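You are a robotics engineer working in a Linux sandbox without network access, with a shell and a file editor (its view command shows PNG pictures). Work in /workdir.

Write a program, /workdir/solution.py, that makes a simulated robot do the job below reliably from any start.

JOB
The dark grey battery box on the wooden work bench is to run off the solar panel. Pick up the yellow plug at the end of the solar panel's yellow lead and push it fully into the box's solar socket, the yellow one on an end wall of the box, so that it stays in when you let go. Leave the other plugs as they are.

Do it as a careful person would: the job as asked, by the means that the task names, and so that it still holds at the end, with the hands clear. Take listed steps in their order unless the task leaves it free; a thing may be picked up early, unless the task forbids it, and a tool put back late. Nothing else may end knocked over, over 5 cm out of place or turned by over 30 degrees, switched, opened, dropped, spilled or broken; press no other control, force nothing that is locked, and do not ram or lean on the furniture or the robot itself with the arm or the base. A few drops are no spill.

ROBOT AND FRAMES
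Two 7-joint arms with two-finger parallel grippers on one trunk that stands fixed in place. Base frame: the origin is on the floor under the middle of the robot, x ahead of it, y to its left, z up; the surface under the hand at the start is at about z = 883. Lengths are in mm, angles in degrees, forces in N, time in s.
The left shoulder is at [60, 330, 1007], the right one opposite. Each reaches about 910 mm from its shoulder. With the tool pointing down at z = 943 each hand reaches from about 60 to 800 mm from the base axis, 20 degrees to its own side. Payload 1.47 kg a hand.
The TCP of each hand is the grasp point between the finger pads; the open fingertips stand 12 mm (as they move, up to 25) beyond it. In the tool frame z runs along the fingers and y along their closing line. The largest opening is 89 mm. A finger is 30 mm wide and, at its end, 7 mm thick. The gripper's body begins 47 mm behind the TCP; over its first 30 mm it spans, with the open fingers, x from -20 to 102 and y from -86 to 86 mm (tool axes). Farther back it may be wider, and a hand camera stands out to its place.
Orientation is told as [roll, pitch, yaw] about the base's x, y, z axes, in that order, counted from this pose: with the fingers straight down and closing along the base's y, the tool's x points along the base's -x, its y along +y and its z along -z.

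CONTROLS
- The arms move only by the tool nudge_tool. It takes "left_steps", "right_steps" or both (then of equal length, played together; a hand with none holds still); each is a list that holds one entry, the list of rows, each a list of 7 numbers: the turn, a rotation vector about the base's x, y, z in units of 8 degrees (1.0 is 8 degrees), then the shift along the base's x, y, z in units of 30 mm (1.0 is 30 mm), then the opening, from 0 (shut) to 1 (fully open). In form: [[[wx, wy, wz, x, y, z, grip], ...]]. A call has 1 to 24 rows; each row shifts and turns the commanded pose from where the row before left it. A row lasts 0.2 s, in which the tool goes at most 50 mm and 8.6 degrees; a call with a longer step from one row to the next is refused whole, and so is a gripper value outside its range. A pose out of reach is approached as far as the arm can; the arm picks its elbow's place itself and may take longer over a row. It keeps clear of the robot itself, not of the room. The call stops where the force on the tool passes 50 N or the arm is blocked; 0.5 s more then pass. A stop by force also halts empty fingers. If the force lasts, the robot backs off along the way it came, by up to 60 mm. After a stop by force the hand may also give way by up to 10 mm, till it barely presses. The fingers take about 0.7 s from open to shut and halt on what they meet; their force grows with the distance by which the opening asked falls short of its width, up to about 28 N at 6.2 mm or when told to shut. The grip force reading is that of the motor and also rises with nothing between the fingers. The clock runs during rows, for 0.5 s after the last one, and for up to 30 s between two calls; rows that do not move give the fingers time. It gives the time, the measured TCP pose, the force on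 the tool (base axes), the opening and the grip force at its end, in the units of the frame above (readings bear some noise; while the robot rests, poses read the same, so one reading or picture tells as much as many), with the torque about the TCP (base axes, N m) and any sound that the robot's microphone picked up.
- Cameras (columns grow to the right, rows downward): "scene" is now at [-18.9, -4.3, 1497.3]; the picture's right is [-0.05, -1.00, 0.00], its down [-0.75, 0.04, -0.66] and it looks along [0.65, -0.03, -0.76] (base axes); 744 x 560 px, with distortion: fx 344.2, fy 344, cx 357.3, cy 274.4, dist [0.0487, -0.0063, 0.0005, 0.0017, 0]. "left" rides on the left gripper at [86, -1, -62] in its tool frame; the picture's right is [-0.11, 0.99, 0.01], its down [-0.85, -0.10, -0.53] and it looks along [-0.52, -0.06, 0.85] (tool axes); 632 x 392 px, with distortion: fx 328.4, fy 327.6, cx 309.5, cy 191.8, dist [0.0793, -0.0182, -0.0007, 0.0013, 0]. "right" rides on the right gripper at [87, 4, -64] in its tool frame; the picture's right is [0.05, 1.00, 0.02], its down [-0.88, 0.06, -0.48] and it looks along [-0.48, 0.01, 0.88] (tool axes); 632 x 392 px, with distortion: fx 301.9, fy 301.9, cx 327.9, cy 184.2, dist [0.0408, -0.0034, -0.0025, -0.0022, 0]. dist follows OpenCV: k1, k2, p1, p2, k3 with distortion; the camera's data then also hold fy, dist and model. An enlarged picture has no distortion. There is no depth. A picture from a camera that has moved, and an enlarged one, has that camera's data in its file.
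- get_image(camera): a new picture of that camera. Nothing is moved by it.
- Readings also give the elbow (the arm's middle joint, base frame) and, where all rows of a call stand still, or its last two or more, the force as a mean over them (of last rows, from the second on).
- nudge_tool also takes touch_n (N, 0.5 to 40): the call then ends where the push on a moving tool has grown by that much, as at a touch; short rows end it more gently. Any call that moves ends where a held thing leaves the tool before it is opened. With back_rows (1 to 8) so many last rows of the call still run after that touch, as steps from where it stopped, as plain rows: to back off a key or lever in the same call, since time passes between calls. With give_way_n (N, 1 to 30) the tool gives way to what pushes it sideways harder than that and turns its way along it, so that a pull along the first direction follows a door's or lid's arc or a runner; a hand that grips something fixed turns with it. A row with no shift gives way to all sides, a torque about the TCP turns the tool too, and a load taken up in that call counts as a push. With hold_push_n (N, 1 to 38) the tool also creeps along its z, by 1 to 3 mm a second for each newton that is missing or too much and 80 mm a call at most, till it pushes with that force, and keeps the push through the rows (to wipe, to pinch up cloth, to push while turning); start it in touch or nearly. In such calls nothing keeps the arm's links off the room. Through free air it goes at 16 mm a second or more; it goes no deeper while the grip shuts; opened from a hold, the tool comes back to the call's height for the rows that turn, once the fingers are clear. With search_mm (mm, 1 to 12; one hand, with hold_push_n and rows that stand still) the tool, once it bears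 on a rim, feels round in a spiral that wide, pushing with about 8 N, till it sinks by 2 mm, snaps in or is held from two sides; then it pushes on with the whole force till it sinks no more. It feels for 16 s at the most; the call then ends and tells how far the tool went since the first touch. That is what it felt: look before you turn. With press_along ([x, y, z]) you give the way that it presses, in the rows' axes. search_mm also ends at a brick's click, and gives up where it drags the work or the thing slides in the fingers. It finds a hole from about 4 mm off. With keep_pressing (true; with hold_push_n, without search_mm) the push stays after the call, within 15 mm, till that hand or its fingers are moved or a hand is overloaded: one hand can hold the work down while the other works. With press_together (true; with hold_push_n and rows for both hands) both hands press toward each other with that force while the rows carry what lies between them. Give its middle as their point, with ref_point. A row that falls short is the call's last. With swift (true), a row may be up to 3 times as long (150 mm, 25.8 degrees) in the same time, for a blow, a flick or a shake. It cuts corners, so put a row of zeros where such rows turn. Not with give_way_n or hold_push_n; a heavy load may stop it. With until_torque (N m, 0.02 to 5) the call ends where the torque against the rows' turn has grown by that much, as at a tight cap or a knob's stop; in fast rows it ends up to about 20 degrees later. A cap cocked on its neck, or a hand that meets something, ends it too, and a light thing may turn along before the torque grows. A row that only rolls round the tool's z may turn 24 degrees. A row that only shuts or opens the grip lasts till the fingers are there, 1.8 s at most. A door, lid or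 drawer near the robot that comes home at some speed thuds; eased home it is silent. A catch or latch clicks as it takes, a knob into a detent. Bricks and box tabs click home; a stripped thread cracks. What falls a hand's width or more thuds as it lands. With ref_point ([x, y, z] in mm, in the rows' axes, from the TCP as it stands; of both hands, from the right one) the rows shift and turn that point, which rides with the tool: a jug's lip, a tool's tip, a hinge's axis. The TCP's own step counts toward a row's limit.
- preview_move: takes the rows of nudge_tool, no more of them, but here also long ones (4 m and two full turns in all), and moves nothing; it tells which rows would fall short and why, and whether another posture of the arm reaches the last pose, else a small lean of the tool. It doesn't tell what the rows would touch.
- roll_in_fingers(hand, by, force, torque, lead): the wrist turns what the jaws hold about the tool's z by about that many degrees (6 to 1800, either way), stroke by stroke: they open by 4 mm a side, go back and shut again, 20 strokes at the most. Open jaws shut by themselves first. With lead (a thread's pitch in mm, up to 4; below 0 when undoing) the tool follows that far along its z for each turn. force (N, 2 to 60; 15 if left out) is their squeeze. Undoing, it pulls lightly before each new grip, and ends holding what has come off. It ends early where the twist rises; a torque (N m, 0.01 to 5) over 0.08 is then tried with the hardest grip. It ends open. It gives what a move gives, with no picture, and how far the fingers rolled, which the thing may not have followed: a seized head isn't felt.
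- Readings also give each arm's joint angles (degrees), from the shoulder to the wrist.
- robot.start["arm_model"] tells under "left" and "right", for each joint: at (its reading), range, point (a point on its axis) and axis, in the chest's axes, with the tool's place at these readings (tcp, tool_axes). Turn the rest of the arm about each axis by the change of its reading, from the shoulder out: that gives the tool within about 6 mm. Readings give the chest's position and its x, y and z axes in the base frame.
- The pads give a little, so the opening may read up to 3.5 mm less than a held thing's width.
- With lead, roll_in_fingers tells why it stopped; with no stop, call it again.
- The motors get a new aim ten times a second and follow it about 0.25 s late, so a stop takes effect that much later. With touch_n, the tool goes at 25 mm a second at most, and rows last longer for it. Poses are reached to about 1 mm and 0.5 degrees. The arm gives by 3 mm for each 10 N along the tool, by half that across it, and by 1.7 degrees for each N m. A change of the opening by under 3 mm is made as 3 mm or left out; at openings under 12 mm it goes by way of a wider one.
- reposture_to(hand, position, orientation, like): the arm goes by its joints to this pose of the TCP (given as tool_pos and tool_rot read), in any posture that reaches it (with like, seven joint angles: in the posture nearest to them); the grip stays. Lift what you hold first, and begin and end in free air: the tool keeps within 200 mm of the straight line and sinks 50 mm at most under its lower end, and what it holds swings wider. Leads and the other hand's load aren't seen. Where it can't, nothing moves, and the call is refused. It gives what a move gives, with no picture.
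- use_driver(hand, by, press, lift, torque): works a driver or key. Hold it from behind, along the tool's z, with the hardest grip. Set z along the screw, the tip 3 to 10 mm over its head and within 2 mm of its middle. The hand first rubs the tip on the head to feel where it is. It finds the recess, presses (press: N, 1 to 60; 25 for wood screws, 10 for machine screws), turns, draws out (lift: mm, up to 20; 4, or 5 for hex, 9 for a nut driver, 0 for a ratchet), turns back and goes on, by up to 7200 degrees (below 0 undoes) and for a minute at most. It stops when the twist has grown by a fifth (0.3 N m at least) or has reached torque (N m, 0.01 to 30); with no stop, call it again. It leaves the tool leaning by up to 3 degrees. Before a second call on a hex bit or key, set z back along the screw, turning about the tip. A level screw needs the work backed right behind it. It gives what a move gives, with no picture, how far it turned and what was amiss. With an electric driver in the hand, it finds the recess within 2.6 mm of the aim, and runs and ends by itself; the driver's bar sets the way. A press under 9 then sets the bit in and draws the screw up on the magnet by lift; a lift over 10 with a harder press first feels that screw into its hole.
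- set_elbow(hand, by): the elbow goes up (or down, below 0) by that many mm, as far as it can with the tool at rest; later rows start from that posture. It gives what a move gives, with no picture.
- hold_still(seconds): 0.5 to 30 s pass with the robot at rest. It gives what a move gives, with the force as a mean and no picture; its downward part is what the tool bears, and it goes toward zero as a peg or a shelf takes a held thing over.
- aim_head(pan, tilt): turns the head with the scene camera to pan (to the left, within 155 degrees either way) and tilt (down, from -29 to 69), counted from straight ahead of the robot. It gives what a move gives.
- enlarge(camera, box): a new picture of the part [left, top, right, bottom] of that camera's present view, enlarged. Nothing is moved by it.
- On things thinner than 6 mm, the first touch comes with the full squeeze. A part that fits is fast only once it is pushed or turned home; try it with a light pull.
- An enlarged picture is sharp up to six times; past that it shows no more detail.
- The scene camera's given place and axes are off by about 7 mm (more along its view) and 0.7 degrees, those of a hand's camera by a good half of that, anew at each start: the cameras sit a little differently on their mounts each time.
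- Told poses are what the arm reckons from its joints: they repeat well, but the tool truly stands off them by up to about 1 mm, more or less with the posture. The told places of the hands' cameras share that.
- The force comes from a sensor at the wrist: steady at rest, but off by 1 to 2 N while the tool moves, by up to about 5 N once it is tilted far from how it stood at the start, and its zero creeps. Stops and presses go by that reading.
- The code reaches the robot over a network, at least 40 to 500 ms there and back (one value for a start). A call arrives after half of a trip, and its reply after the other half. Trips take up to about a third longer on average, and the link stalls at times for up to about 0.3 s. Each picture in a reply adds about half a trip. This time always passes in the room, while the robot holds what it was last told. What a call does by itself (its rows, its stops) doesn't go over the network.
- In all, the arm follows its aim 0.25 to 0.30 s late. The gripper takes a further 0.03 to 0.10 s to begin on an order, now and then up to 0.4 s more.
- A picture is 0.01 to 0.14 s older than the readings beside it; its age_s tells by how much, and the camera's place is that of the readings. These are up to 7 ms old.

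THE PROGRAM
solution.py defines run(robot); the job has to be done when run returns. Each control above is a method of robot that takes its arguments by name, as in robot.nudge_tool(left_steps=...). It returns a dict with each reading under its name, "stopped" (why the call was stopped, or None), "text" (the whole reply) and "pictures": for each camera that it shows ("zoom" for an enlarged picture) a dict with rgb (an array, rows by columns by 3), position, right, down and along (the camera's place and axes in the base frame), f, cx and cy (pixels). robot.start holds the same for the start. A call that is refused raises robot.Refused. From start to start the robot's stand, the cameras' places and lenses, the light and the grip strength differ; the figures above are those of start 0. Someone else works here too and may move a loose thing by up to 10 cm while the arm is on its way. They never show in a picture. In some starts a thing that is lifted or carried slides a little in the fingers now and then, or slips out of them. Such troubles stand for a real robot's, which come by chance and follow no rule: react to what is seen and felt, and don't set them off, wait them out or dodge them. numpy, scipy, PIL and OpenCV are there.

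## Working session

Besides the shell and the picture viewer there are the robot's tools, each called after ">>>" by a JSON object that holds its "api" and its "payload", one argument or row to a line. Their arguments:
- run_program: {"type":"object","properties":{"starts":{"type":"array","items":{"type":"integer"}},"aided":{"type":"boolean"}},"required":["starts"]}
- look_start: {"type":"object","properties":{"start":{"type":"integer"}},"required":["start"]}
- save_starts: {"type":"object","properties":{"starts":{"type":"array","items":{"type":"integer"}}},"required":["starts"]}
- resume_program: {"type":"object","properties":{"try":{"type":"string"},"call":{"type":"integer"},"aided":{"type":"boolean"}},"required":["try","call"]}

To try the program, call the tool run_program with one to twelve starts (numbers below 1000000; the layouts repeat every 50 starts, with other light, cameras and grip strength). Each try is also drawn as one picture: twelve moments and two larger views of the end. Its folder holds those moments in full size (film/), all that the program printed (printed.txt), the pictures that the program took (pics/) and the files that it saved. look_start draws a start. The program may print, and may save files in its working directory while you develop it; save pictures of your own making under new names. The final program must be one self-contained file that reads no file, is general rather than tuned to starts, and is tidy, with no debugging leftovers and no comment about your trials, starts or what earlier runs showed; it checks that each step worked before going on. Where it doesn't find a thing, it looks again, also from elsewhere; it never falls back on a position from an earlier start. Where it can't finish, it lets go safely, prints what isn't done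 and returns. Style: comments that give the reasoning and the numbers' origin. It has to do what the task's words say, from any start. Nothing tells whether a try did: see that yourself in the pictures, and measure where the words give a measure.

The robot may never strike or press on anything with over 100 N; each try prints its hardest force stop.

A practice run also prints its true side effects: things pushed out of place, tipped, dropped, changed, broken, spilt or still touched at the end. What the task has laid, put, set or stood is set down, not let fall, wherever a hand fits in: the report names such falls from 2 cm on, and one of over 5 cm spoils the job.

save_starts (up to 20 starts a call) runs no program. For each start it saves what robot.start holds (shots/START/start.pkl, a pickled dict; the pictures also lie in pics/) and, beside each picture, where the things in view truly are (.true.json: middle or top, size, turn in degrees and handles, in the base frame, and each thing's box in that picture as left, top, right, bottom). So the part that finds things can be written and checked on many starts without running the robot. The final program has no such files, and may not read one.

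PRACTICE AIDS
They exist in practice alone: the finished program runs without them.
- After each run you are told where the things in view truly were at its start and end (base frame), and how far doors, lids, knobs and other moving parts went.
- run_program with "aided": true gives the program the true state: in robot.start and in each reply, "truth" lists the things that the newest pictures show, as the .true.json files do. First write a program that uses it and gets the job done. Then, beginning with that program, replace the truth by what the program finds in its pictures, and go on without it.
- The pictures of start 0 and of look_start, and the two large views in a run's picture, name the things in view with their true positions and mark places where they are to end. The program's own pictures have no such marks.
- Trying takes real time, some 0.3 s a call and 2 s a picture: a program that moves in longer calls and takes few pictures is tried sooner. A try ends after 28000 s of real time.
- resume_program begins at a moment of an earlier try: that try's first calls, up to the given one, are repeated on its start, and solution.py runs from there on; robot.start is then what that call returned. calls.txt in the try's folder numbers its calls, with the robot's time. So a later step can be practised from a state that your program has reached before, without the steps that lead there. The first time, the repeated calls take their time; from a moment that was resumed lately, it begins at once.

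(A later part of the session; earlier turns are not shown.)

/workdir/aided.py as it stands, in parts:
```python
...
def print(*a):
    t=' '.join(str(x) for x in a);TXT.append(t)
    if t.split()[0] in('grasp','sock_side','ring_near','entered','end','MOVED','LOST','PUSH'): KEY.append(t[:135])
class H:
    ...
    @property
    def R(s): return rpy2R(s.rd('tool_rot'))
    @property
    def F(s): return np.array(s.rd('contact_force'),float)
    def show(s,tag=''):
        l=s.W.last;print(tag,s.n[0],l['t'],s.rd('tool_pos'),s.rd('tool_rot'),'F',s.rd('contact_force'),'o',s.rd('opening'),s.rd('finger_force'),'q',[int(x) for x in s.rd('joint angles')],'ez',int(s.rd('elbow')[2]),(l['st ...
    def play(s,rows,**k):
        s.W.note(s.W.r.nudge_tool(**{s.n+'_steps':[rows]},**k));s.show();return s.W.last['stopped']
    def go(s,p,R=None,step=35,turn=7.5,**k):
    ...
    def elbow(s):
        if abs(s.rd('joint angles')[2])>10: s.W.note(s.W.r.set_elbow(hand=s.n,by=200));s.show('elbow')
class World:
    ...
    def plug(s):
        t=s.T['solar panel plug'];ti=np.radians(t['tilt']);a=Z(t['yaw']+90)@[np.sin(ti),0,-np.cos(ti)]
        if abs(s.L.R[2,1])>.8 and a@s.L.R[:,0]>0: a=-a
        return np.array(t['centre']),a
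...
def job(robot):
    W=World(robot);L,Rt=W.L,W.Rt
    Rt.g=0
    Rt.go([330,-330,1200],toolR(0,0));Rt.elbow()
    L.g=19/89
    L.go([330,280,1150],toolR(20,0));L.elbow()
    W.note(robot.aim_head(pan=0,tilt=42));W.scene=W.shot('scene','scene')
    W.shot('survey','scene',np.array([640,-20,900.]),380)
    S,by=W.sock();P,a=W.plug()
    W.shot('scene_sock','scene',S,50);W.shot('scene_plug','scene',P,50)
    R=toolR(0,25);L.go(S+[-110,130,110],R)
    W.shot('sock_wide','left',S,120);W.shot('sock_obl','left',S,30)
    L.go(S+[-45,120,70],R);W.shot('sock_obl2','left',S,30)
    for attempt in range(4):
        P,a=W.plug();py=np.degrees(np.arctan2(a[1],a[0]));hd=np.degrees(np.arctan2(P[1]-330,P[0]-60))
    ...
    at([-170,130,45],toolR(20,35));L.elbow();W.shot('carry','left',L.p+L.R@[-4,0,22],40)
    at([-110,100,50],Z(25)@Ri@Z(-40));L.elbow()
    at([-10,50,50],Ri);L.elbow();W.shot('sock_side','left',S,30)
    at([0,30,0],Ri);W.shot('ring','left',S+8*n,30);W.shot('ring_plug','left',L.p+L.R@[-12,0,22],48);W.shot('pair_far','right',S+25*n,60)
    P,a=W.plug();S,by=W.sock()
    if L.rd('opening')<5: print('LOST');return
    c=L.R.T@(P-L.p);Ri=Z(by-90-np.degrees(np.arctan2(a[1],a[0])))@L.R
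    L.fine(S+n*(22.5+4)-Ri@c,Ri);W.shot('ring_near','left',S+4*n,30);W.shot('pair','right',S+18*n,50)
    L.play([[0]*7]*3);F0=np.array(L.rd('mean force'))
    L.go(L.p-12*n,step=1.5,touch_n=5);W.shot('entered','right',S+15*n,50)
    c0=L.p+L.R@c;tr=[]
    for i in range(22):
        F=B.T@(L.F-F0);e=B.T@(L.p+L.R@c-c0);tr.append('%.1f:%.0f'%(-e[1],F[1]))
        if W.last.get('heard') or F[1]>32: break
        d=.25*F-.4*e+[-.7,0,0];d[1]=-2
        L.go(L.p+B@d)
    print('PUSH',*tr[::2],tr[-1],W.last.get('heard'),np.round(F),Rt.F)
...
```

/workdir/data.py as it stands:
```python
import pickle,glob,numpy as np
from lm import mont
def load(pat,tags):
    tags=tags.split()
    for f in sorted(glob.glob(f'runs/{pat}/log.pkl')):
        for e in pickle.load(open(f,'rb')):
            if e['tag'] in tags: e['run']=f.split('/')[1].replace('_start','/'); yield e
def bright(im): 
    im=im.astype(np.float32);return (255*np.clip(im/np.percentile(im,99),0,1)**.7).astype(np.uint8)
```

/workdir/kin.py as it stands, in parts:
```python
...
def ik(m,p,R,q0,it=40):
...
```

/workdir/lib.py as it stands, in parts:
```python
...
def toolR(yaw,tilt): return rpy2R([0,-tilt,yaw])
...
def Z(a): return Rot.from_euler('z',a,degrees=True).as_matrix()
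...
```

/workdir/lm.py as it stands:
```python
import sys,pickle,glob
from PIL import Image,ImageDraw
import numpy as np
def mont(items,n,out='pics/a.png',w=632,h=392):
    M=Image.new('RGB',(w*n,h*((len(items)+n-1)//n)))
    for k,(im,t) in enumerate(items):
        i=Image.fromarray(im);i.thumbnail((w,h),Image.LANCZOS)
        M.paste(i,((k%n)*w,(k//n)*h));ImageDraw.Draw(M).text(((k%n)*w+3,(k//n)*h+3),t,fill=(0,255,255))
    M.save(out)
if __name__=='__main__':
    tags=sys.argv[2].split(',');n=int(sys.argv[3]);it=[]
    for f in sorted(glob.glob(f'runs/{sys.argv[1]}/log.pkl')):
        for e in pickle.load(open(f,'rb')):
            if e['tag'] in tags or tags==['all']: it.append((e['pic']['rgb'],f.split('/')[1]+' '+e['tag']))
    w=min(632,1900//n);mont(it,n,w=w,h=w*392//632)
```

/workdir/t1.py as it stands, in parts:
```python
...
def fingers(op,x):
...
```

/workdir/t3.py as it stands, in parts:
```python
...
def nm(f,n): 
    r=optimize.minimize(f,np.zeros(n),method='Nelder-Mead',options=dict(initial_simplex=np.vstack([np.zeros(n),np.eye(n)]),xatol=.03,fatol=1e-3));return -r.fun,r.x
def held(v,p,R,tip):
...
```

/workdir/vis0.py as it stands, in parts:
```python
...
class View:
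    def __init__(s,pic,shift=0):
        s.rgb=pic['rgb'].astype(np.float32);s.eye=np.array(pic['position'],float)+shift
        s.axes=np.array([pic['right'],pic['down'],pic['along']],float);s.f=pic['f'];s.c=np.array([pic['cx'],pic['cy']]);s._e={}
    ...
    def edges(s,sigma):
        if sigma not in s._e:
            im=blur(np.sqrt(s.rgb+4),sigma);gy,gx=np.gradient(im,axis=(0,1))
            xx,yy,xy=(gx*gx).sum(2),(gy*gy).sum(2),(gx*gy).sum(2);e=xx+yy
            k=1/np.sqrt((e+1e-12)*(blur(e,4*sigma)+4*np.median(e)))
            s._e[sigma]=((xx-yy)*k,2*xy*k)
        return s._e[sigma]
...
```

View /workdir/pics/a.png

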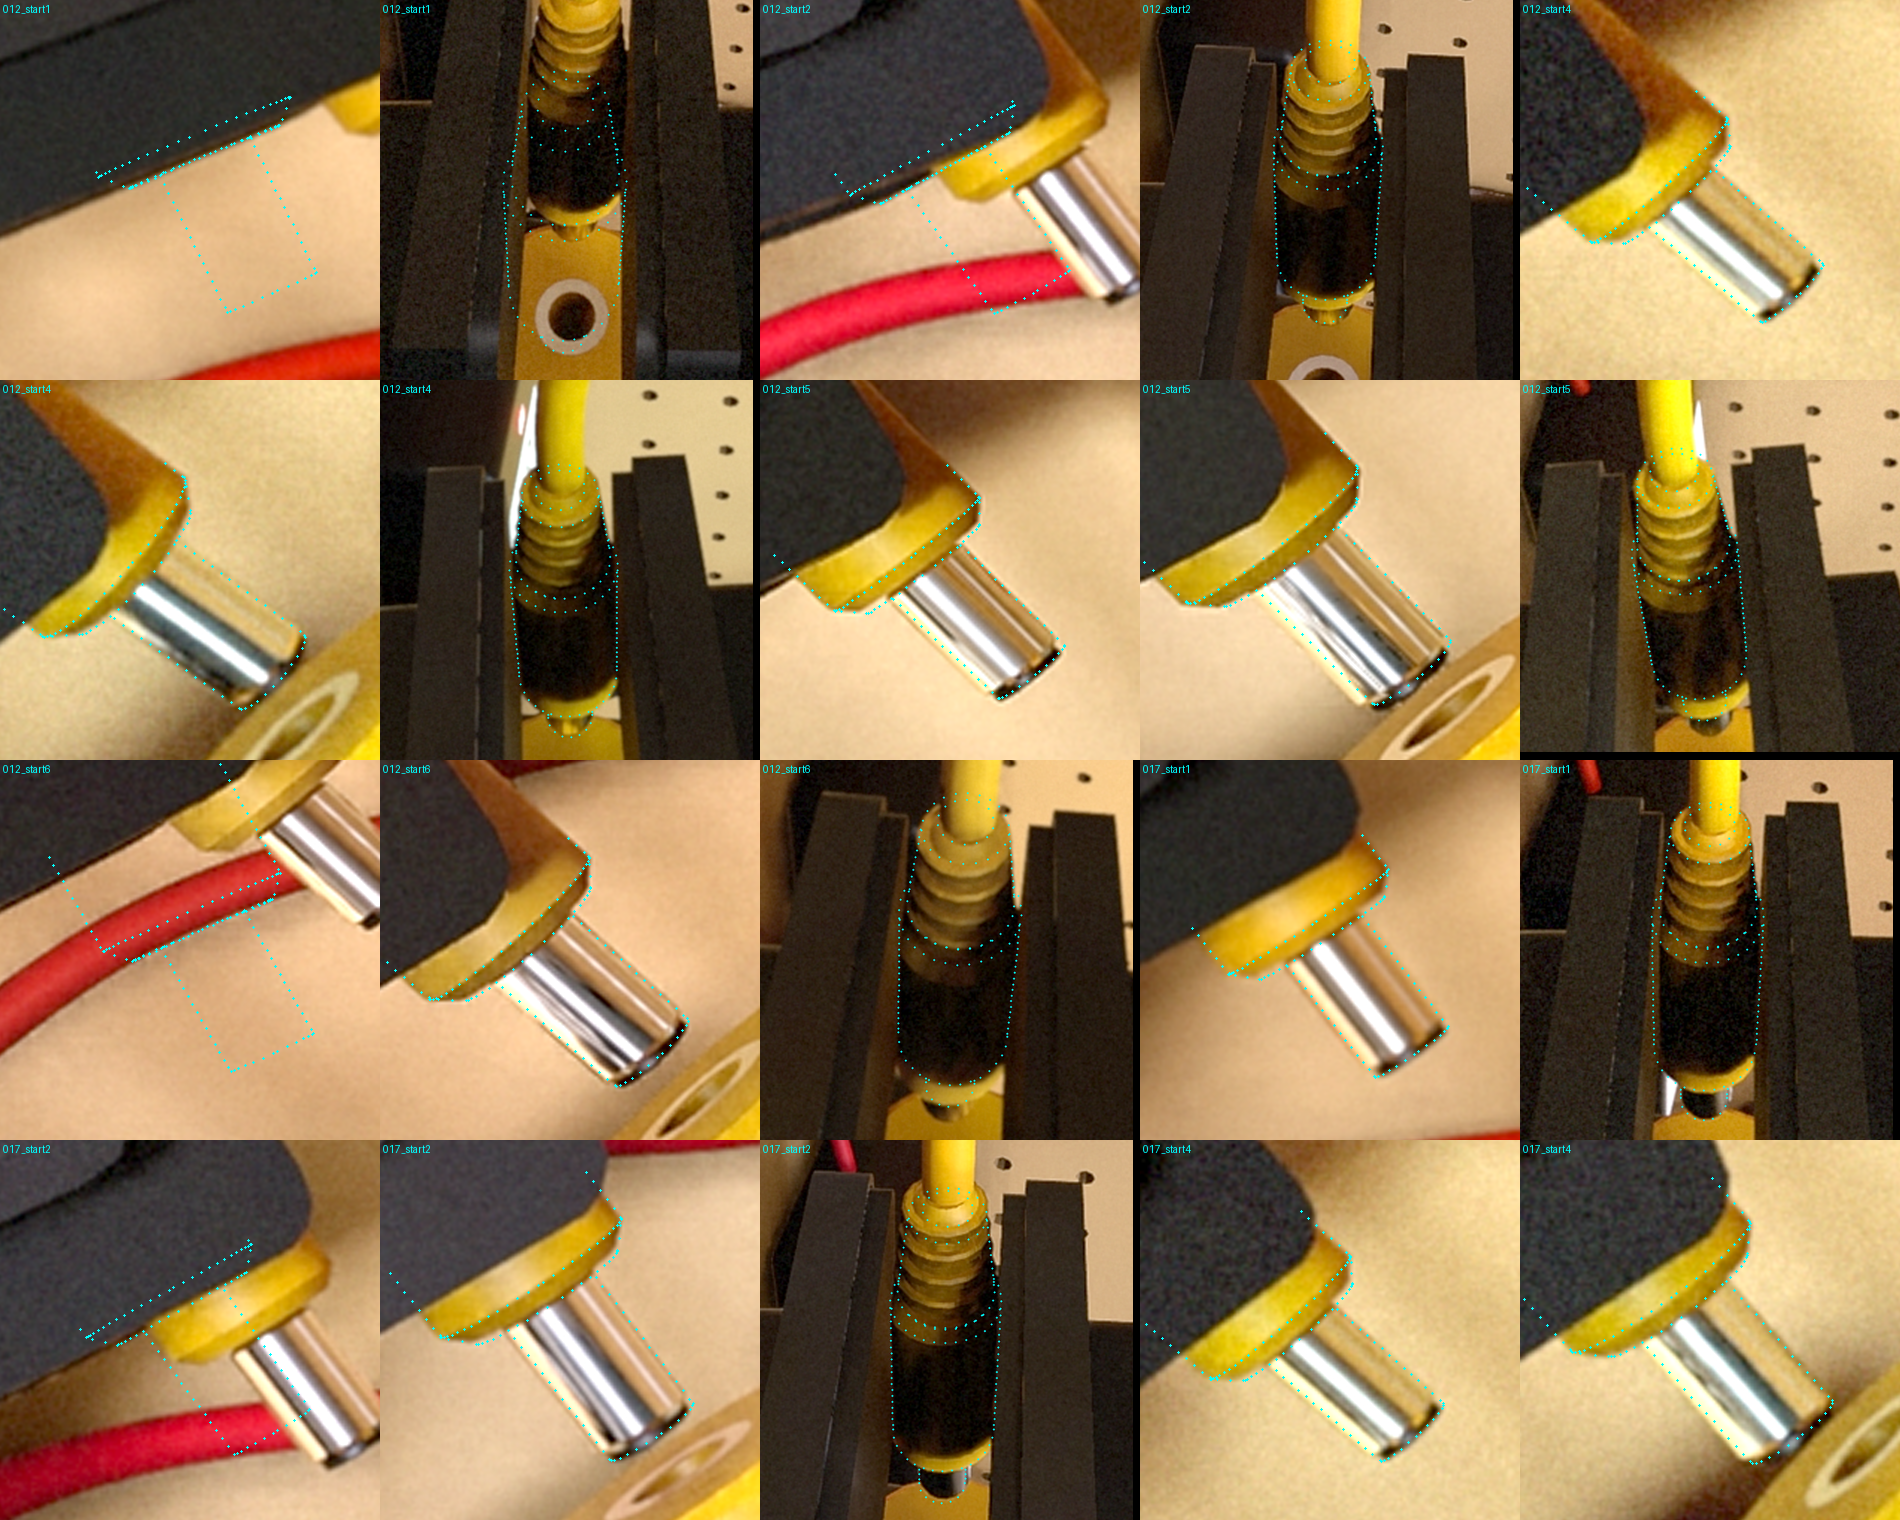

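```bash
cd /workdir && python - <<'E'
from kin import *
import json,glob
m=pickle.load(open('shots/0/start.pkl','rb'))['arm_model']['left']
for lean,yawrel in((0,150),(5,50),(5,180)):
  for z in(910,1010,1060):
    q=np.array([42,24,0,88,-9,59,-100.])
    for r in range(600,860,10):
        p=np.array([60+r*np.cos(-.5),330+r*np.sin(-.5),z]);q,e=ik(m,p,toolR(-28.6+yawrel,lean),q,200)
        if e>1: break
    print(lean,yawrel,z,r-10,end=' | ')
print()
for s in range(30):
    T={}
    for f in glob.glob(f'shots/{s}/pics/*.true.json'):
        for t in json.load(open(f))['things']: T[t['name']]=t
    d=pickle.load(open(f'shots/{s}/start.pkl','rb'))
    P=np.array(T['solar panel plug']['centre']);t=T['battery box solar socket'];rel=Z(-t['yaw'])@(P-t['centre'])-[0,6,0]
    hd=np.degrees(np.arctan2(P[1]-330,P[0]-60))
    print(s,int(np.hypot(P[0]-60,P[1]-330)),int(np.hypot(min(0,rel[0]+105),rel[1])),int((T['solar panel plug']['yaw']+90-hd+180)%360-180),np.int32(d['left_tool_pos']),np.int32(d['right_tool_pos']),end='\n' if s%2 else ' || ')
E
```

```text
0 150 910 700 | 0 150 1010 670 | 0 150 1060 650 | 5 50 910 720 | 5 50 1010 690 | 5 50 1060 660 | 5 180 910 680 | 5 180 1010 650 | 5 180 1060 620 | 
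0 524 230 75 [ 366  138 1223] [ 352 -169 1230] || 1 540 248 -45 [ 359  155 1262] [ 301 -109 1257]
2 619 227 -13 [ 383   78 1226] [ 328 -212 1170] || 3 635 172 41 [ 376  110 1192] [ 330 -210 1248]
4 519 256 88 [ 291  133 1276] [ 359 -153 1201] || 5 530 237 72 [ 370  125 1240] [ 344 -187 1175]
6 591 195 64 [ 376  105 1234] [ 334 -202 1217] || 7 511 198 87 [ 369  129 1229] [ 302 -104 1263]
8 538 208 91 [ 370  126 1186] [ 301 -109 1279] || 9 516 238 94 [ 349  176 1174] [ 360 -152 1201]
10 577 181 59 [ 363  147 1230] [ 368 -131 1178] || 11 561 225 54 [ 376  107 1170] [ 353 -167 1194]
12 549 197 18 [ 362  147 1254] [ 364 -143 1227] || 13 488 246 42 [ 363  146 1191] [ 368 -133 1233]
14 573 145 22 [ 361  149 1188] [ 360 -152 1245] || 15 539 233 71 [ 310   80 1278] [ 362 -151 1244]
16 620 241 35 [ 346  182 1194] [ 363 -146 1259] || 17 469 255 22 [ 361  150 1193] [ 355 -165 1250]
18 513 256 55 [ 306   93 1267] [ 350 -174 1204] || 19 604 211 4 [ 308   86 1247] [ 314 -233 1235]
20 581 203 6 [ 382   85 1211] [ 352 -170 1214] || 21 574 246 10 [ 310   76 1266] [ 345 -184 1217]
22 531 221 72 [ 359  154 1172] [ 363 -145 1194] || 23 517 261 67 [ 344  186 1217] [ 304  -98 1275]
24 501 222 20 [ 362  147 1211] [ 312  -71 1246] || 25 549 185 -6 [ 361  149 1205] [ 360 -152 1235]
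26 527 219 55 [ 368  132 1202] [ 359 -157 1248] || 27 554 247 53 [ 370  128 1232] [ 332 -207 1175]
28 536 246 40 [ 374  114 1194] [ 300 -113 1258] || 29 519 237 34 [ 374  114 1229] [ 343 -187 1226]
```

```bash
cd /workdir && cat > main.py <<'E'
"""Plug the solar panel's yellow lead into the battery box's yellow socket.

The left hand takes the plug off the bench from above, lies over on its side
and pushes the plug in. The box slides more easily than the plug goes home, so
the right hand holds it down meanwhile. That also puts the right camera above
the socket, while the left one looks along the plug from behind.

Things are found by their colour, and then measured by laying the outline of
their shape on the edges in an enlarged picture. Units: mm, degrees, N.
"""
import cv2
import numpy as np
from scipy import ndimage, optimize
from scipy.spatial.transform import Rotation

X, Y, Z = np.eye(3)

# Round parts as (distance behind the front, radius), measured in close pictures.
PLUG = [(0, 2.55), (9, 2.55), (9, 4.25), (10.3, 5.4), (31, 5.4), (31.6, 4.3),
        (32.3, 4.7), (42.6, 3.6), (43.4, 2.3)]
SOCKET = [(0, 2.85), (0, 4.52), (0, 11.45), (1.1, 12.4), (9.15, 12.4),
          (9.15, 14.3), (12, 14.3)]
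RING = SOCKET[:2]               # the metal ring round the socket's hole
BARREL, PLUG_LENGTH, PLUG_RADIUS = 9.0, 44.0, 5.5

# The box, measured from the middle of the socket's face: x along the end wall,
# away from the robot; y out of the socket; z up.
SOCKET_HEIGHT = 68.0            # above the bench
BOX_FOOTPRINT = np.array([[-105, -280], [30, 0]])
LID_SPOT = np.array([5, -30, 100.0])    # flat place between lid's end and handle

# From the robot's description. The bench's height only aims the first look.
ROUGH_BENCH = 883.0
LEFT_SHOULDER = np.array([60, 330, 1007.0])
FULL_OPENING = 89.0
PAD_HALF_WIDTH, FINGERTIP = 15.0, 25.0
REACH = 655.0                   # level, from the shoulder, fingers down at HOVER

NARROW = 19.0                   # opening with 4 mm to spare each side of the plug
HOVER = 70.0                    # over the grasp: clears the leads and the panel
LEAN = 5.0                      # of the plug in the hand; keeps the hand off the wall
PROUD = 5.0                     # of the plug's body; keeps the pads off the socket
HOLD_FORCE = 34.0               # on the lid, close to the 38 N the arm can keep up
MAX_PUSH = 38.0                 # push fits take up to about 35 N

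COARSE, FINE = 2.5, 1.2         # blur (px) for searching and for measuring edges


class Setback(Exception):
    """A step did not work out, so the job has to be taken up afresh."""


# ---------------------------------------------------------------- geometry

def unit(v):
    return v / np.linalg.norm(v, axis=-1, keepdims=True)


def turn(axis, degrees):
    return Rotation.from_rotvec(np.radians(degrees) * axis).as_matrix()


def heading(v):
    return np.degrees(np.arctan2(v[1], v[0]))


def level(degrees):
    """The level unit vector with this heading."""
    return turn(Z, degrees) @ X


def attitude(yaw, lean=0.0):
    """Tool axes with the fingers down, leaning forward toward the yaw."""
    return turn(Z, yaw) @ turn(Y, -lean) @ np.diag([-1.0, 1, -1])


def grid(*axes):
    return np.stack(np.meshgrid(*axes, indexing="ij"), -1).reshape(-1, len(axes))


def span(half, step):
    count = np.ceil(half / step)
    return np.arange(-count, count + 1) * step


def climb(score, count):
    """Nearest peak of a score over variables that are scaled to unit steps."""
    simplex = np.vstack([np.zeros(count), np.eye(count)])
    best = optimize.minimize(lambda x: -score(x), simplex[0], method="Nelder-Mead",
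                             options=dict(initial_simplex=simplex, xatol=0.03, fatol=1e-3))
    return -best.fun, best.x


# ------------------------------------------------------------------ seeing

def blur(image, sigma):
    return cv2.GaussianBlur(image, (0, 0), sigma)


def sample(image, uv):
    uv = uv.astype(np.float32)
    return cv2.remap(image, uv[..., 0], uv[..., 1], cv2.INTER_LINEAR)


class View:
    """An enlarged picture, which has no distortion, with its camera."""

    def __init__(self, picture, correction):
        self.rgb = picture["rgb"].astype(np.float32)
        self.eye = np.array(picture["position"], float) + correction
        self.axes = np.array([picture[k] for k in ("right", "down", "along")], float)
        self.f = picture["f"]
        self.centre = np.array([picture["cx"], picture["cy"]])
        # In light or shade, yellow plastic gives 0.55 to 0.8 here, wood 0.2 to
        # 0.4 and the other leads about 0. The 6 calms the grain in dark places.
        r, g, b = cv2.split(blur(self.rgb, 1))
        self.yellow = (np.minimum(r, g) - b) / (np.maximum(r, g) + 6)
        self.edges = {sigma: self._edges(sigma) for sigma in (COARSE, FINE)}

    def _edges(self, sigma):
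        """Edge direction as cosine and sine of twice its angle, so that light to
        dark equals dark to light. Strength counts against the neighbourhood:
        a crisp edge stands out however faint it is, a soft shadow doesn't."""
        gy, gx = np.gradient(blur(np.sqrt(self.rgb + 4), sigma), axis=(0, 1))
        xx, yy, xy = (gx * gx).sum(2), (gy * gy).sum(2), (gx * gy).sum(2)
        energy = xx + yy + 1e-9
        scale = np.sqrt(energy * (blur(energy, 4 * sigma) + 4 * np.median(energy)))
        return (xx - yy) / scale, 2 * xy / scale

    def project(self, points):
        seen = (points - self.eye) @ self.axes.T
        return self.centre + self.f * seen[..., :2] / np.maximum(seen[..., 2:], 1)

    def at_height(self, uv, z):
        ray = np.append((uv - self.centre) / self.f, 1) @ self.axes
        return self.eye + ray * (z - self.eye[2]) / ray[2]

    def yellow_share(self, points):
        """0 for wood to 1 for yellow plastic, as a mean over each row of points."""
        seen = sample(self.yellow, self.project(points).reshape(-1, points.shape[-2], 2))
        return np.clip((seen - 0.35) / 0.2, 0, 1).mean(1)

    def match(self, outline, shifts, sigma):
        """How well an outline lies on edges after each shift: about 0 by chance,
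        about 1 where it all fits. An outline is an array of short strokes."""
        shifts = np.atleast_2d(shifts)
        ends = self.project(outline + shifts.mean(0))
        du, dv = (ends[:, 1] - ends[:, 0]).T
        length = np.hypot(du, dv) + 1e-9
        uv = self.project(outline[:, 0] + shifts[:, None])
        cos, sin = (sample(field, uv) for field in self.edges[sigma])
        return (cos @ ((dv * dv - du * du) / length) - sin @ (2 * du * dv / length)) / length.sum()


def strokes(points, directions):
    return np.stack([points, points + 0.1 * unit(directions)], 1)


def line(a, b, count):
    a, b = np.array(a, float), np.array(b, float)
    return strokes(np.linspace(a, b, count), b - a)


def round_outline(profile, axis, eye, step=0.7):
    """Visible rims and flanks of a round part whose front is at the origin and
    faces along the axis."""
    profile = np.array(profile)
    ahead = eye @ axis
    aside = eye - ahead * axis
    off_axis = np.linalg.norm(aside)
    parts = []
    for back, radius in profile:
        angle = np.linspace(0, 2 * np.pi, int(2 * np.pi * radius / step), endpoint=False)
        radial = np.c_[np.cos(angle), np.sin(angle), 0 * angle]
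        parts.append(strokes(radius * radial - back * Z, np.cross(Z, radial)))
    for (b0, r0), (b1, r1) in zip(profile, profile[1:]):
        if b1 - b0 < 1.2:
            continue
        # A cone's flanks are the two lines where the sight grazes it.
        cos = (r0 - (r1 - r0) / (b1 - b0) * (ahead + b0)) / off_axis
        if abs(cos) < 1:
            for side in (1, -1):
                radial = cos * X + side * np.sqrt(1 - cos * cos) * Y
                parts.append(line(r0 * radial - b0 * Z, r1 * radial - b1 * Z,
                                  int((b1 - b0) / step) + 2)[1:-1])
    outline = np.vstack(parts)
    points = outline[:, :1]
    sight = points + unit([off_axis, 0, ahead] - points) * np.arange(0.5, 30, 0.5)[:, None]
    solid = np.interp(-sight[..., 2], *profile.T, left=0, right=0)
    hidden = (np.hypot(sight[..., 0], sight[..., 1]) < solid - 0.05).any(1)
    return outline[~hidden] @ np.array([unit(aside), np.cross(axis, unit(aside)), axis])


def finger_outline(opening):
    """Both fingers as their own camera sees them, in tool axes: tip, back,
    knuckle's top, knuckle's back and pad's edge (y from the pad's face)."""
    sides = [((14, 2.5, 24), (14, 6.3, 24)), ((15, 6.8, 21), (15, 6.8, 11)),
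             ((6, 8.3, 15), (6, 12.4, 15)), ((8.8, 13.2, 10), (8.8, 13.2, -5)),
             ((10, 0, 24), (-12, 0, 24))]
    finger = np.vstack([line(a, b, 14) for a, b in sides]) + opening / 2 * Y
    return np.vstack([finger, finger * [1, -1, 1]])


def fit(view, outline_at, guess, across, along, yaws=(0,)):
    """Find a shape within so many mm of a guess, across and along the sight; its
    size in the picture tells the distance. outline_at(yaw, eye) draws it about
    the origin. Gives the score, the place and the yaw."""
    distance = np.linalg.norm(guess - view.eye)
    ray = unit(guess - view.eye)
    side = unit(np.cross(ray, view.axes[1]))
    basis = np.array([side, np.cross(ray, side), ray])
    steps = span(across, 2.2 * distance / view.f)
    plane = grid(steps, steps) @ basis[:2]
    found = []
    for yaw in yaws:
        outline = outline_at(yaw, view.eye - guess)[::2]
        for depth in span(along, 0.02 * distance):
            places = guess + depth * ray + plane
            scores = view.match(outline, places, COARSE)
            found.append((scores.max(), places[scores.argmax()], yaw))
    score, place, yaw = max(found, key=lambda entry: entry[0])
    scaled = basis * [[0.2], [0.2], [1.5]]
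    free = len(yaws) > 1
    for sigma in (COARSE, FINE):
        outline = outline_at(yaw, view.eye - place)
        score, x = climb(lambda x: view.match(outline @ turn(Z, free * x[3]).T,
                                              place + x[:3] @ scaled, sigma)[0], 4)
        place, yaw = place + x[:3] @ scaled, yaw + free * x[3]
    return score, place, yaw


def fit_round(view, profile, guess, axis, across, along, yaws=(0,)):
    """Fit a round part that lies level. Gives the score, its front and its axis."""
    score, front, yaw = fit(view, lambda a, eye: round_outline(profile, turn(Z, a) @ axis, eye),
                            guess, across, along, yaws)
    return score, front, turn(Z, yaw) @ axis


def socket_blobs(view, z):
    """Where yellow blobs of the socket's size lie against the dark box, if they
    are at height z; the likeliest first."""
    grey = view.rgb.mean(2)
    scale = view.f / np.linalg.norm(view.at_height(np.array(grey.shape[::-1]) / 2, z) - view.eye)
    limit = np.clip((np.median(view.yellow) + blur(view.yellow, 2).max()) / 2, 0.42, 0.55)
    # Opening by 6 mm takes the 4 mm lead away.
    disc = cv2.getStructuringElement(cv2.MORPH_ELLIPSE, (int(6 * scale) | 1,) * 2)
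    mask = cv2.morphologyEx((view.yellow > limit).astype(np.uint8), cv2.MORPH_OPEN, disc)
    count, _, stats, middles = cv2.connectedComponentsWithStats(mask)
    dark = blur((view.yellow < 0.2) * (grey < np.percentile(grey, 70)) * np.float32(1), 15 * scale)
    strength = blur(view.yellow, 2 * scale)
    blobs = []
    for label in range(1, count):
        u, v = middles[label].astype(int)
        # The socket shows 300 mm2 from the side, up to 800 mm2 from in front.
        if 70 < stats[label, cv2.CC_STAT_AREA] / scale ** 2 < 2500 and dark[v, u] > 0.15:
            blobs.append((strength[v, u] + min(dark[v, u], 0.35), view.at_height(middles[label], z)))
    return [place for _, place in sorted(blobs, key=lambda blob: -blob[0])]


class BenchMap:
    """A picture laid flat on the bench, at a pixel a mm, indexed [x, y]."""
    CORNER, SIZE = np.array([300, -350]), 700

    def __init__(self, view, bench):
        self.z = bench + PLUG_RADIUS
        ticks = np.arange(self.SIZE)
        points = grid(ticks + self.CORNER[0], ticks + self.CORNER[1], [self.z])
        colour = sample(view.yellow, view.project(points).reshape(self.SIZE, self.SIZE, 2))
        wood = cv2.medianBlur((255 * colour.clip(0, 1)).astype(np.uint8), 41) / np.float32(255)
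        usual = np.median(wood[wood > 0.08])
        self.yellow = np.clip((colour - np.maximum(wood, usual) - 0.05) / 0.2, 0, 1)
        self.clutter = ((colour < 0.6 * wood) | (wood < 0.08)).astype(np.float32)

    def read(self, layer, points):
        index = np.moveaxis(points[..., :2] - self.CORNER, -1, 0)
        return ndimage.map_coordinates(layer, index, order=1)

    def find_plug(self, socket_seen_at):
        """Tip and axis of the thick yellow end of the lead, or None."""
        offsets = grid(span(36, 1), span(36, 1), [0])
        scores = []
        yaws = np.arange(0, 360, 7.5)
        for yaw in yaws:
            ahead, aside = offsets @ level(yaw), abs(offsets @ level(yaw + 90))
            # From the body's middle: it is all yellow, so is the thinner end
            # behind it, and there is no yellow beside it or before it.
            body = (abs(ahead) < 10) & (aside < 4.8)
            tail = (ahead < -11) & (ahead > -32) & (aside < 2.2)
            beside = (abs(ahead) < 11) & (aside > 7.5) & (aside < 11)
            before = (ahead > 12) & (ahead < 21) & (aside < 6)
            kernel = (body / body.sum() + 0.4 * tail / tail.sum()
                      - 0.6 * beside / beside.sum() - 0.6 * before / before.sum())
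            scores.append(cv2.filter2D(self.yellow, -1, kernel.reshape(73, 73)))
        scores = np.array(scores)
        sx, sy = np.clip(socket_seen_at[:2] - self.CORNER, 20, self.SIZE).astype(int)
        scores[:, sx - 20:sx + 20, sy - 20:sy + 12] = 0
        k, x, y = np.unravel_index(scores.argmax(), scores.shape)
        if scores[k, x, y] < 0.9:       # of 1.4; the bare lead's end gives 0.8
            return None
        axis = level(yaws[k])
        middle = np.append(self.CORNER + [x, y], self.z)
        tip = middle + 20 * axis
        ends = [tuple(int(c) for c in (p[:2] - self.CORNER)[::-1]) for p in (middle, tip)]
        cv2.line(self.clutter, *ends, 0, 12)    # its own barrel is no obstacle
        return tip, axis

    def lead(self, tip, axis):
        """Walk from the plug's body along its lead. Yields the length walked, the
        place and the direction toward the plug."""
        walked, place = 25, tip - 25 * axis
        while walked < 450:
            yield walked, place, axis
            if walked > PLUG_LENGTH:
                ways = np.array([turn(Z, bend) @ axis for bend in span(36, 6)])
                probes = place - ways[:, None] * np.arange(3, 16, 2)[:, None]
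                support = self.read(blur(self.yellow, 1.2), probes).mean(1)
                if support.max() < 0.15:
                    return
                axis = ways[support.argmax()]
            walked, place = walked + 5, place - 5 * axis

    def pads_fit(self, place, axis):
        """Whether both fingers come down on bare wood there. They stand 9.5 to
        16.5 mm from the middle; a lead under one would hold them too high."""
        frame = np.array([axis, np.cross(Z, axis)])
        under = grid(span(PAD_HALF_WIDTH + 1, 1), span(17, 1))
        pads = under[abs(under[:, 1]) >= 11]
        return (self.read(self.clutter, place + under @ frame).sum() < 6
                and (self.read(self.yellow, place + pads @ frame) > 0.6).sum() < 6)


# ------------------------------------------------------------------ moving

class Link:
    """The robot, with its newest readings."""

    def __init__(self, robot):
        self.robot, self.readings = robot, robot.start

    def do(self, control, **arguments):
        try:
            reply = getattr(self.robot, control)(**arguments)
        except self.robot.Refused as refusal:
            raise Setback(f"{control} was refused: {refusal}")
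        if "left_tool_pos" in reply:
            self.readings = reply
        return reply

    def enlarge(self, camera, middle, half_width, correction):
        height, width = self.robot.start["pictures"][camera]["rgb"].shape[:2]
        half_width = np.clip(half_width, width / 12, width / 2)    # sharp up to six times
        half = np.array([half_width, half_width * height / width])
        middle = np.clip(middle, half, [width, height] - half)
        box = [int(edge) for edge in (*(middle - half), *(middle + half))]
        return View(self.do("enlarge", camera=camera, box=box)["pictures"]["zoom"], correction)


class Hand:
    def __init__(self, link, name):
        self.link, self.name = link, name
        self.asked_opening = NARROW
        self.trail = []                 # poses in free air that lead back out
        self.lens = link.robot.start["pictures"][name]
        self.camera_place = (self.lens["position"] - self.pos) @ self.rot
        self.camera_axes = np.array([self.lens[k] for k in ("right", "down", "along")]) @ self.rot
        self.camera_error = np.zeros(3)

    def read(self, key):
        return np.array(self.link.readings[f"{self.name}_{key}"], float)

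    @property
    def pos(self):
        return self.read("tool_pos")

    @property
    def rot(self):
        return Rotation.from_euler("xyz", self.read("tool_rot"), degrees=True).as_matrix() @ attitude(0)

    @property
    def holding(self):
        return self.asked_opening == 0 and self.read("opening") > 1

    def nudge(self, shift=(0, 0, 0), rotation=(0, 0, 0), rows=1, **options):
        """Shift and turn in equal rows. Gives why it was stopped, or None."""
        row = [float(v) for v in (*np.divide(rotation, 8 * rows), *np.divide(shift, 30 * rows),
                                  self.asked_opening / FULL_OPENING)]
        for done in range(0, rows, 24):
            steps = {f"{self.name}_steps": [[row] * min(24, rows - done)]}
            stopped = self.link.do("nudge_tool", **steps, **options)["stopped"]
            if stopped:
                return stopped
        return None

    def move(self, pos, rot=None, step=35.0, **options):
        """Go straight to a pose through free air."""
        shift = pos - self.pos
        rotation = np.zeros(3)
        if rot is not None:
            rotation = np.degrees(Rotation.from_matrix(rot @ self.rot.T).as_rotvec())
        rows = int(max(np.linalg.norm(shift) / step, np.linalg.norm(rotation) / 7.5)) + 1
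        stopped = self.nudge(shift, rotation, rows, **options)
        if stopped:
            raise Setback(stopped)

    def travel(self, pos, rot, **options):
        """Move, noting the way back. The arm lets its elbow sag toward the bench
        as the upper arm (joint 3) rolls, so the elbow is raised again."""
        self.trail.append((self.pos, self.rot))
        self.move(pos, rot, **options)
        self.raise_elbow()

    def raise_elbow(self):
        if abs(self.read("joint angles")[2]) > 10:
            self.link.do("set_elbow", hand=self.name, by=200)

    def retrace(self, keep=0):
        while len(self.trail) > keep:
            self.move(*self.trail[-1])
            self.trail.pop()
            self.raise_elbow()

    def settle(self, pos, rot=None, within=0.6):
        """Move, then take up the 1 mm by which the arm may miss."""
        self.move(pos, rot, step=15)
        for _ in range(5):
            if abs(pos - self.pos).max() < within:
                return
            self.nudge(0.7 * (pos - self.pos))
        if np.linalg.norm(pos - self.pos) > 2.5:
            raise Setback(f"the {self.name} hand does not get to its place")

    def feel(self, shift, force, step=1.5):
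        """Creep on until something is touched. Tells whether it was."""
        return bool(self.nudge(shift, rows=int(np.linalg.norm(shift) / step) + 1, touch_n=force))

    def grip(self, opening):
        self.asked_opening = opening
        self.nudge()

    def look(self, point, half_width):
        """An enlarged picture that shows so many mm to either side of a point."""
        seen = self.camera_axes @ ((point - self.pos) @ self.rot - self.camera_place - self.camera_error)
        slope = seen[:2] / seen[2]
        stretch = 1 + self.lens["dist"][0] * slope @ slope
        middle = self.lens["f"] * slope * stretch + [self.lens["cx"], self.lens["cy"]]
        return self.link.enlarge(self.name, middle, half_width * self.lens["f"] / seen[2],
                                 self.rot @ self.camera_error)

    def calibrate(self):
        """The camera's told place is off by several mm, and the hole forgives only
        one. Where the hand's own fingers appear tells where the camera really is."""
        middle = np.array([8, 0, 16.0])
        guess = self.pos + self.rot @ middle
        view = self.look(guess, 46)
        outline = (finger_outline(self.read("opening")) - middle) @ self.rot.T
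        score, place, _ = fit(view, lambda yaw, eye: outline, guess, 13, 26)
        if score > 0.8:
            self.camera_error += (guess - place) @ self.rot
        return score > 0.8


# ----------------------------------------------------------------- the job

class Job:
    def __init__(self, robot):
        self.link = Link(robot)
        self.left, self.right = Hand(self.link, "left"), Hand(self.link, "right")
        self.ready = False
        self.socket = self.box = None   # middle of the socket's face; the box's axes
        self.scene_error = np.zeros(3)
        self.tip = self.lean = None     # of the held plug, in the left tool's axes
        self.pressing = False           # the right hand bears on the lid
        self.in_socket = False          # the plug is in far enough to stay by itself
        self.hemmed_in = False          # the fingers can't get down beside the plug

    @property
    def out(self):
        return self.box[:, 1]

    @property
    def bench(self):
        return self.socket[2] - SOCKET_HEIGHT

    # ---- getting ready and getting clear

    def get_ready(self):
        """Calibrate each camera with the hand tipped back, so that bare bench is
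        behind its fingers, then park the hands out of the head's sight."""
        for hand, side, park in ((self.right, -1, (np.array([330, -330, 1200]), attitude(0))),
                                 (self.left, 1, (np.array([330, 280, 1150]), attitude(20)))):
            for y, lean in ((170, -22), (230, -30), (130, -10)):
                hand.move(np.array([330, side * y, 1150]), attitude(0, lean))
                if hand.calibrate():
                    break
            else:
                raise Setback(f"the {hand.name} camera does not show the fingers")
            hand.move(*park)
            hand.raise_elbow()
        self.ready = True

    def lift_off_box(self):
        """Under the push the arm's aim lies some 35 mm inside the lid, so the hand
        only rises once that has been taken back."""
        if self.pressing:
            self.right.nudge(85 * Z, rows=8)
            self.pressing = False

    def get_clear(self):
        """Take both hands back to their parking places the way they came. A plug
        still in the fingers is set down where it was picked up."""
        self.left.retrace(keep=2)
        if self.left.holding:
            self.set_down()
        self.left.asked_opening = NARROW
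        self.left.retrace()
        self.lift_off_box()
        self.right.retrace()

    def set_down(self):
        hand = self.left
        above = hand.pos
        hand.move(np.append(above[:2], self.bench + FINGERTIP + 14), step=15)
        hand.feel(-20 * Z, 3)
        hand.grip(NARROW)
        hand.move(np.append(above[:2], self.bench + FINGERTIP + HOVER))

    # ---- finding the socket

    def survey(self, pan=0, tilt=42):
        """The head's view of the work; the tilt aims 660 mm ahead on the bench."""
        self.link.do("aim_head", pan=pan, tilt=tilt)
        lens = self.link.robot.start["pictures"]["scene"]
        return self.link.enlarge("scene", np.array([lens["cx"], lens["cy"]]), 0.46 * lens["f"],
                                 self.scene_error)

    def sight_socket(self, hand, guess, out):
        """The socket's face and axis as a hand's camera sees them, or None. Its
        white and black neighbours have the same shape, so colour comes first."""
        blobs = socket_blobs(hand.look(guess, 130), guess[2])
        for blob in sorted(blobs, key=lambda place: np.linalg.norm(place - guess))[:2]:
            view = hand.look(blob, 36)
            score, face, axis = fit_round(view, SOCKET, blob + 5 * out, out, 6, 45, span(18, 3))
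            if score > 0.6 and view.yellow_share(face - np.outer([3, 5, 7], axis) + 8 * Z)[0] > 0.3:
                return face, axis
        return None

    def take_socket(self, face, out):
        self.socket, self.box = face, turn(Z, heading(out) - 90)

    def find_socket(self):
        for pan, tilt in ((0, 42), (-18, 38), (18, 38)):
            view = self.survey(pan, tilt)
            for blob in socket_blobs(view, ROUGH_BENCH + SOCKET_HEIGHT)[:3]:
                if np.linalg.norm(blob - LEFT_SHOULDER) > 1020:     # far out of reach
                    continue
                # From over the open bench, aslant, so that face and flank both show.
                for stand in ([-110, 130, 110], [-90, 90, 130]):
                    self.left.travel(blob + stand, attitude(0, 25))
                    found = self.sight_socket(self.left, blob, Y)
                    self.left.retrace()
                    if found:
                        self.take_socket(*found)
                        # The head's camera is off by a cm or two; now it is known how far.
                        middle = self.socket - 5 * self.out
                        self.scene_error += middle - view.at_height(view.project(blob), middle[2])
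                        return
        raise Setback("the yellow socket is not to be seen")

    # ---- picking the plug up

    def bench_views(self):
        """The head's views of the bench, then the left hand's from higher up."""
        yield self.survey()
        yield self.survey(14, 46)
        yield self.survey(-12, 38)
        for stand in ([-230, 150, 190], [-130, 70, 190]):
            self.left.travel(self.socket + stand, attitude(5, 10))
            view = self.left.look(self.left.pos - 250 * Z, 400)
            self.left.retrace()
            yield view

    def find_plug(self):
        for view in self.bench_views():
            bench = BenchMap(view, self.bench)
            found = bench.find_plug(view.at_height(view.project(self.socket), bench.z))
            if found:
                return (bench, *found)
        raise Setback("the yellow plug is not to be seen")

    def open_ground(self, place, margin=0):
        """Whether the left hand gets there from above, at any yaw, without its
        body or camera (up to 115 mm out) meeting the box."""
        local = ((place - self.socket) @ self.box)[:2]
        from_box = np.linalg.norm(local - np.clip(local, *BOX_FOOTPRINT))
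        from_shoulder = np.linalg.norm((place - LEFT_SHOULDER)[:2])
        return from_box > 120 + margin and 330 < from_shoulder < REACH - margin

    @staticmethod
    def wrist_yaw(place, yaw):
        """A tool yaw as seen from the shoulder. The last joint's stop lies at 0,
        and it has to be cleared on the same side as at the socket."""
        return (yaw - heading(place - LEFT_SHOULDER)) % 360

    def hover(self, pos, yaw, lean):
        """From the parking place to above a grasp, turning away from the stop."""
        here = heading(-self.left.rot[:, 0])
        there = heading(pos - LEFT_SHOULDER) + self.wrist_yaw(pos, yaw)
        self.left.trail.append((self.left.pos, self.left.rot))
        if abs(there - here) > 120:
            self.left.move((self.left.pos + pos) / 2, attitude((here + there) / 2))
        self.left.move(pos, attitude(yaw, lean))
        self.left.raise_elbow()
        self.left.trail.append((self.left.pos, self.left.rot))

    def sight_plug(self, tip, axis, within, yaws):
        view = self.left.look(tip - PLUG_LENGTH / 2 * axis, 40 + 1.8 * within)
        score, tip, axis = fit_round(view, PLUG, tip, axis, within, 6, yaws)
        if score < 0.55 or view.yellow_share(tip - np.outer(range(12, 40, 3), axis))[0] < 0.5:
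            raise Setback("the plug is no longer where it was seen")
        return tip, axis

    def close_on(self, pos, rot):
        """Set the fingertips on the bench and shut them. Tells whether they got down."""
        hand = self.left
        hand.settle(pos + 9 * Z, rot)
        if not hand.feel(-15 * Z, 3, step=1):
            raise Setback("the fingers do not feel the bench")
        if hand.pos[2] > pos[2] + 3.5:          # standing on a lead, 4 to 5 mm thick
            return False
        hand.grip(0)
        return True

    @staticmethod
    def grasp_pose(tip, axis):
        """The plug points away from the camera and its front stands out of the
        pads. The lower, rear corner of the pads is on the bench."""
        rot = attitude(heading(axis), LEAN)
        pos = tip - (BARREL + PROUD) * axis - rot @ [-PAD_HALF_WIDTH, 0, FINGERTIP]
        pos[2] = tip[2] - PLUG_RADIUS - (rot @ [PAD_HALF_WIDTH, 0, FINGERTIP])[2]
        return pos, rot

    def grasp_plug(self, tip, axis):
        hand = self.left
        self.hover(self.grasp_pose(tip, axis)[0] + HOVER * Z, heading(axis), LEAN)
        tip, axis = self.sight_plug(tip, axis, 14, span(12, 3))
        pos, rot = self.grasp_pose(tip, axis)
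        hand.move(pos + 22 * Z, rot, step=20)
        tip, axis = self.sight_plug(tip, axis, 4, span(3, 3))
        self.hemmed_in = not self.close_on(*self.grasp_pose(tip, axis))
        if self.hemmed_in:
            raise Setback("something lies under a finger")
        if abs(hand.read("opening") - 2 * PLUG_RADIUS) > 1.5:
            self.hemmed_in = True
            hand.grip(NARROW)
            raise Setback("the fingers did not close on the plug's body")
        self.tip = (tip - hand.pos) @ hand.rot * [1, 0, 1]      # the pads centre it
        self.lean = LEAN

    def free_spot(self, bench, middle, yaw):
        """The nearest place and yaw at which the plug could be picked up well."""
        room = ndimage.distance_transform_edt(bench.clutter < 0.5)
        spots = []
        for offset in grid(span(300, 15), span(300, 15), [0]):
            place = middle + offset
            if not self.open_ground(place, margin=40):
                continue
            for wrist in (45, 70, 95, 120):
                way = heading(place - LEFT_SHOULDER) + wrist
                swing = (way - yaw + 180) % 360 - 180
                patch = place + grid(span(28, 4), span(20, 4), [0]) @ turn(Z, way).T
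                # A mm less room round the patch weighs as much as 20 mm more way.
                cost = (np.linalg.norm(offset) + abs(swing) - 20 * min(bench.read(room, patch).min(), 15)
                        + 500 * bench.read(bench.yellow, patch).mean())
                spots.append((cost, place, swing))
        return min(spots, key=lambda spot: spot[0])[1:]

    def shift_plug(self, bench, tip, axis):
        """Lay the plug where it can be picked up, when it points the wrong way for
        the wrist, lies against another lead or is out of reach. It is taken by
        its body or else by the nearest free piece of its lead."""
        hand = self.left
        for walked, place, along in bench.lead(tip, axis):
            by_body = walked < 30 and not self.hemmed_in
            if (by_body or walked >= 65) and self.open_ground(place) and bench.pads_fit(place, along):
                break
        else:
            self.hemmed_in = False
            raise Setback("neither the plug nor its lead can be got at")
        spot, swing = self.free_spot(bench, place + (walked - 25) * along, heading(along))
        target = spot - (walked - 25) * turn(Z, swing) @ along
        while not self.open_ground(target):
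            target = target + 0.2 * (spot - target)
        # The pads work either way round: take the way that suits the wrist.
        yaw = min((heading(along), heading(along) + 180),
                  key=lambda yaw: abs(self.wrist_yaw(place, yaw) + swing / 2 - 130))
        down = self.bench + FINGERTIP
        self.hover(np.append(place[:2], down + HOVER), yaw, 0)
        if by_body:
            tip, true_axis = self.sight_plug(tip, axis, 14, span(12, 3))
            place, yaw = tip - walked * true_axis, yaw + heading(true_axis) - heading(axis)
        else:
            place = self.sight_lead(place, along)
        self.hemmed_in = False
        if not self.close_on(np.append(place[:2], down), attitude(yaw)) or not hand.holding:
            hand.grip(NARROW)
            raise Setback("the fingers did not get hold of the plug or its lead")
        # High enough for what trails behind to ride over the other leads.
        height = down + min(0.7 * walked, HOVER)
        hand.move(np.append(place[:2], height), step=15)
        hand.move(np.append(target[:2], height), attitude(yaw + swing), step=15)
        hand.trail.pop()
        self.set_down()
        hand.move(hand.pos, attitude(heading(target - LEFT_SHOULDER) + 120))
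        hand.retrace()

    def pick_up(self):
        for _ in range(5):
            bench, tip, axis = self.find_plug()
            place = self.grasp_pose(tip, axis)[0]
            if (not self.hemmed_in and self.open_ground(place) and bench.pads_fit(place, axis)
                    and 18 < self.wrist_yaw(place, heading(axis)) < 190):
                self.grasp_plug(tip, axis)
                return
            print("Laying the plug where it can be picked up.")
            self.shift_plug(bench, tip, axis)
        raise Setback("the plug does not come to lie free")

    # ---- holding the box

    def hold_box(self):
        """Press on the lid with a corner of the shut fingers. The hand is rolled so
        that its camera hangs over the socket and its body stays out of the way."""
        hand = self.right
        rot = attitude(10, 45) @ turn(Z, 130)
        corner = rot @ [-PAD_HALF_WIDTH, -7, FINGERTIP]
        hand.asked_opening = 0
        hand.travel(np.array([430, -300, 1200]), attitude(-70))
        hand.travel(self.socket + self.box @ LID_SPOT - corner + [-60, 0, 70], rot)
        found = self.sight_socket(hand, self.socket, self.out)
        if not found or np.linalg.norm(found[0] - self.socket) > 12:
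            self.box = None
            raise Setback("the box is no longer where it was seen")
        contact = self.socket + self.box @ LID_SPOT - corner
        hand.travel(contact + 15 * Z, rot)
        self.pressing = True
        if not hand.feel(-28 * Z, 4, step=3):
            raise Setback("the right hand does not feel the lid")
        # The loaded arm creeps forward; pressing a little backward evens that out.
        hand.nudge(rows=6, hold_push_n=HOLD_FORCE, press_along=[-0.1, 0, -1], keep_pressing=True)
        if hand.read("contact_force")[2] < 0.6 * HOLD_FORCE:
            raise Setback("the right hand does not bear on the lid")

    # ---- plugging in

    def plug_pose(self, offset, rot=None):
        """The left tool's pose that puts the plug's tip at an offset from the hole,
        in the box's axes. Unless told otherwise, the plug is in line with the hole
        and the hand lies over by 80 degrees, which keeps its wrist off the bench."""
        if rot is None:
            rot = self.box @ turn(Y, -80) @ attitude(-90, self.lean)
        return self.socket + self.box @ offset - rot @ self.tip, rot

    def tip_offset(self):
        return (self.left.pos + self.left.rot @ self.tip - self.socket) @ self.box

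    def carry(self):
        """First tip the hand forward, then roll it over, still turned a little to
        the left: so the wrist never straightens, where the arm would swing about."""
        hand = self.left
        hand.move(*hand.trail[-1], step=20)
        hand.trail.pop()
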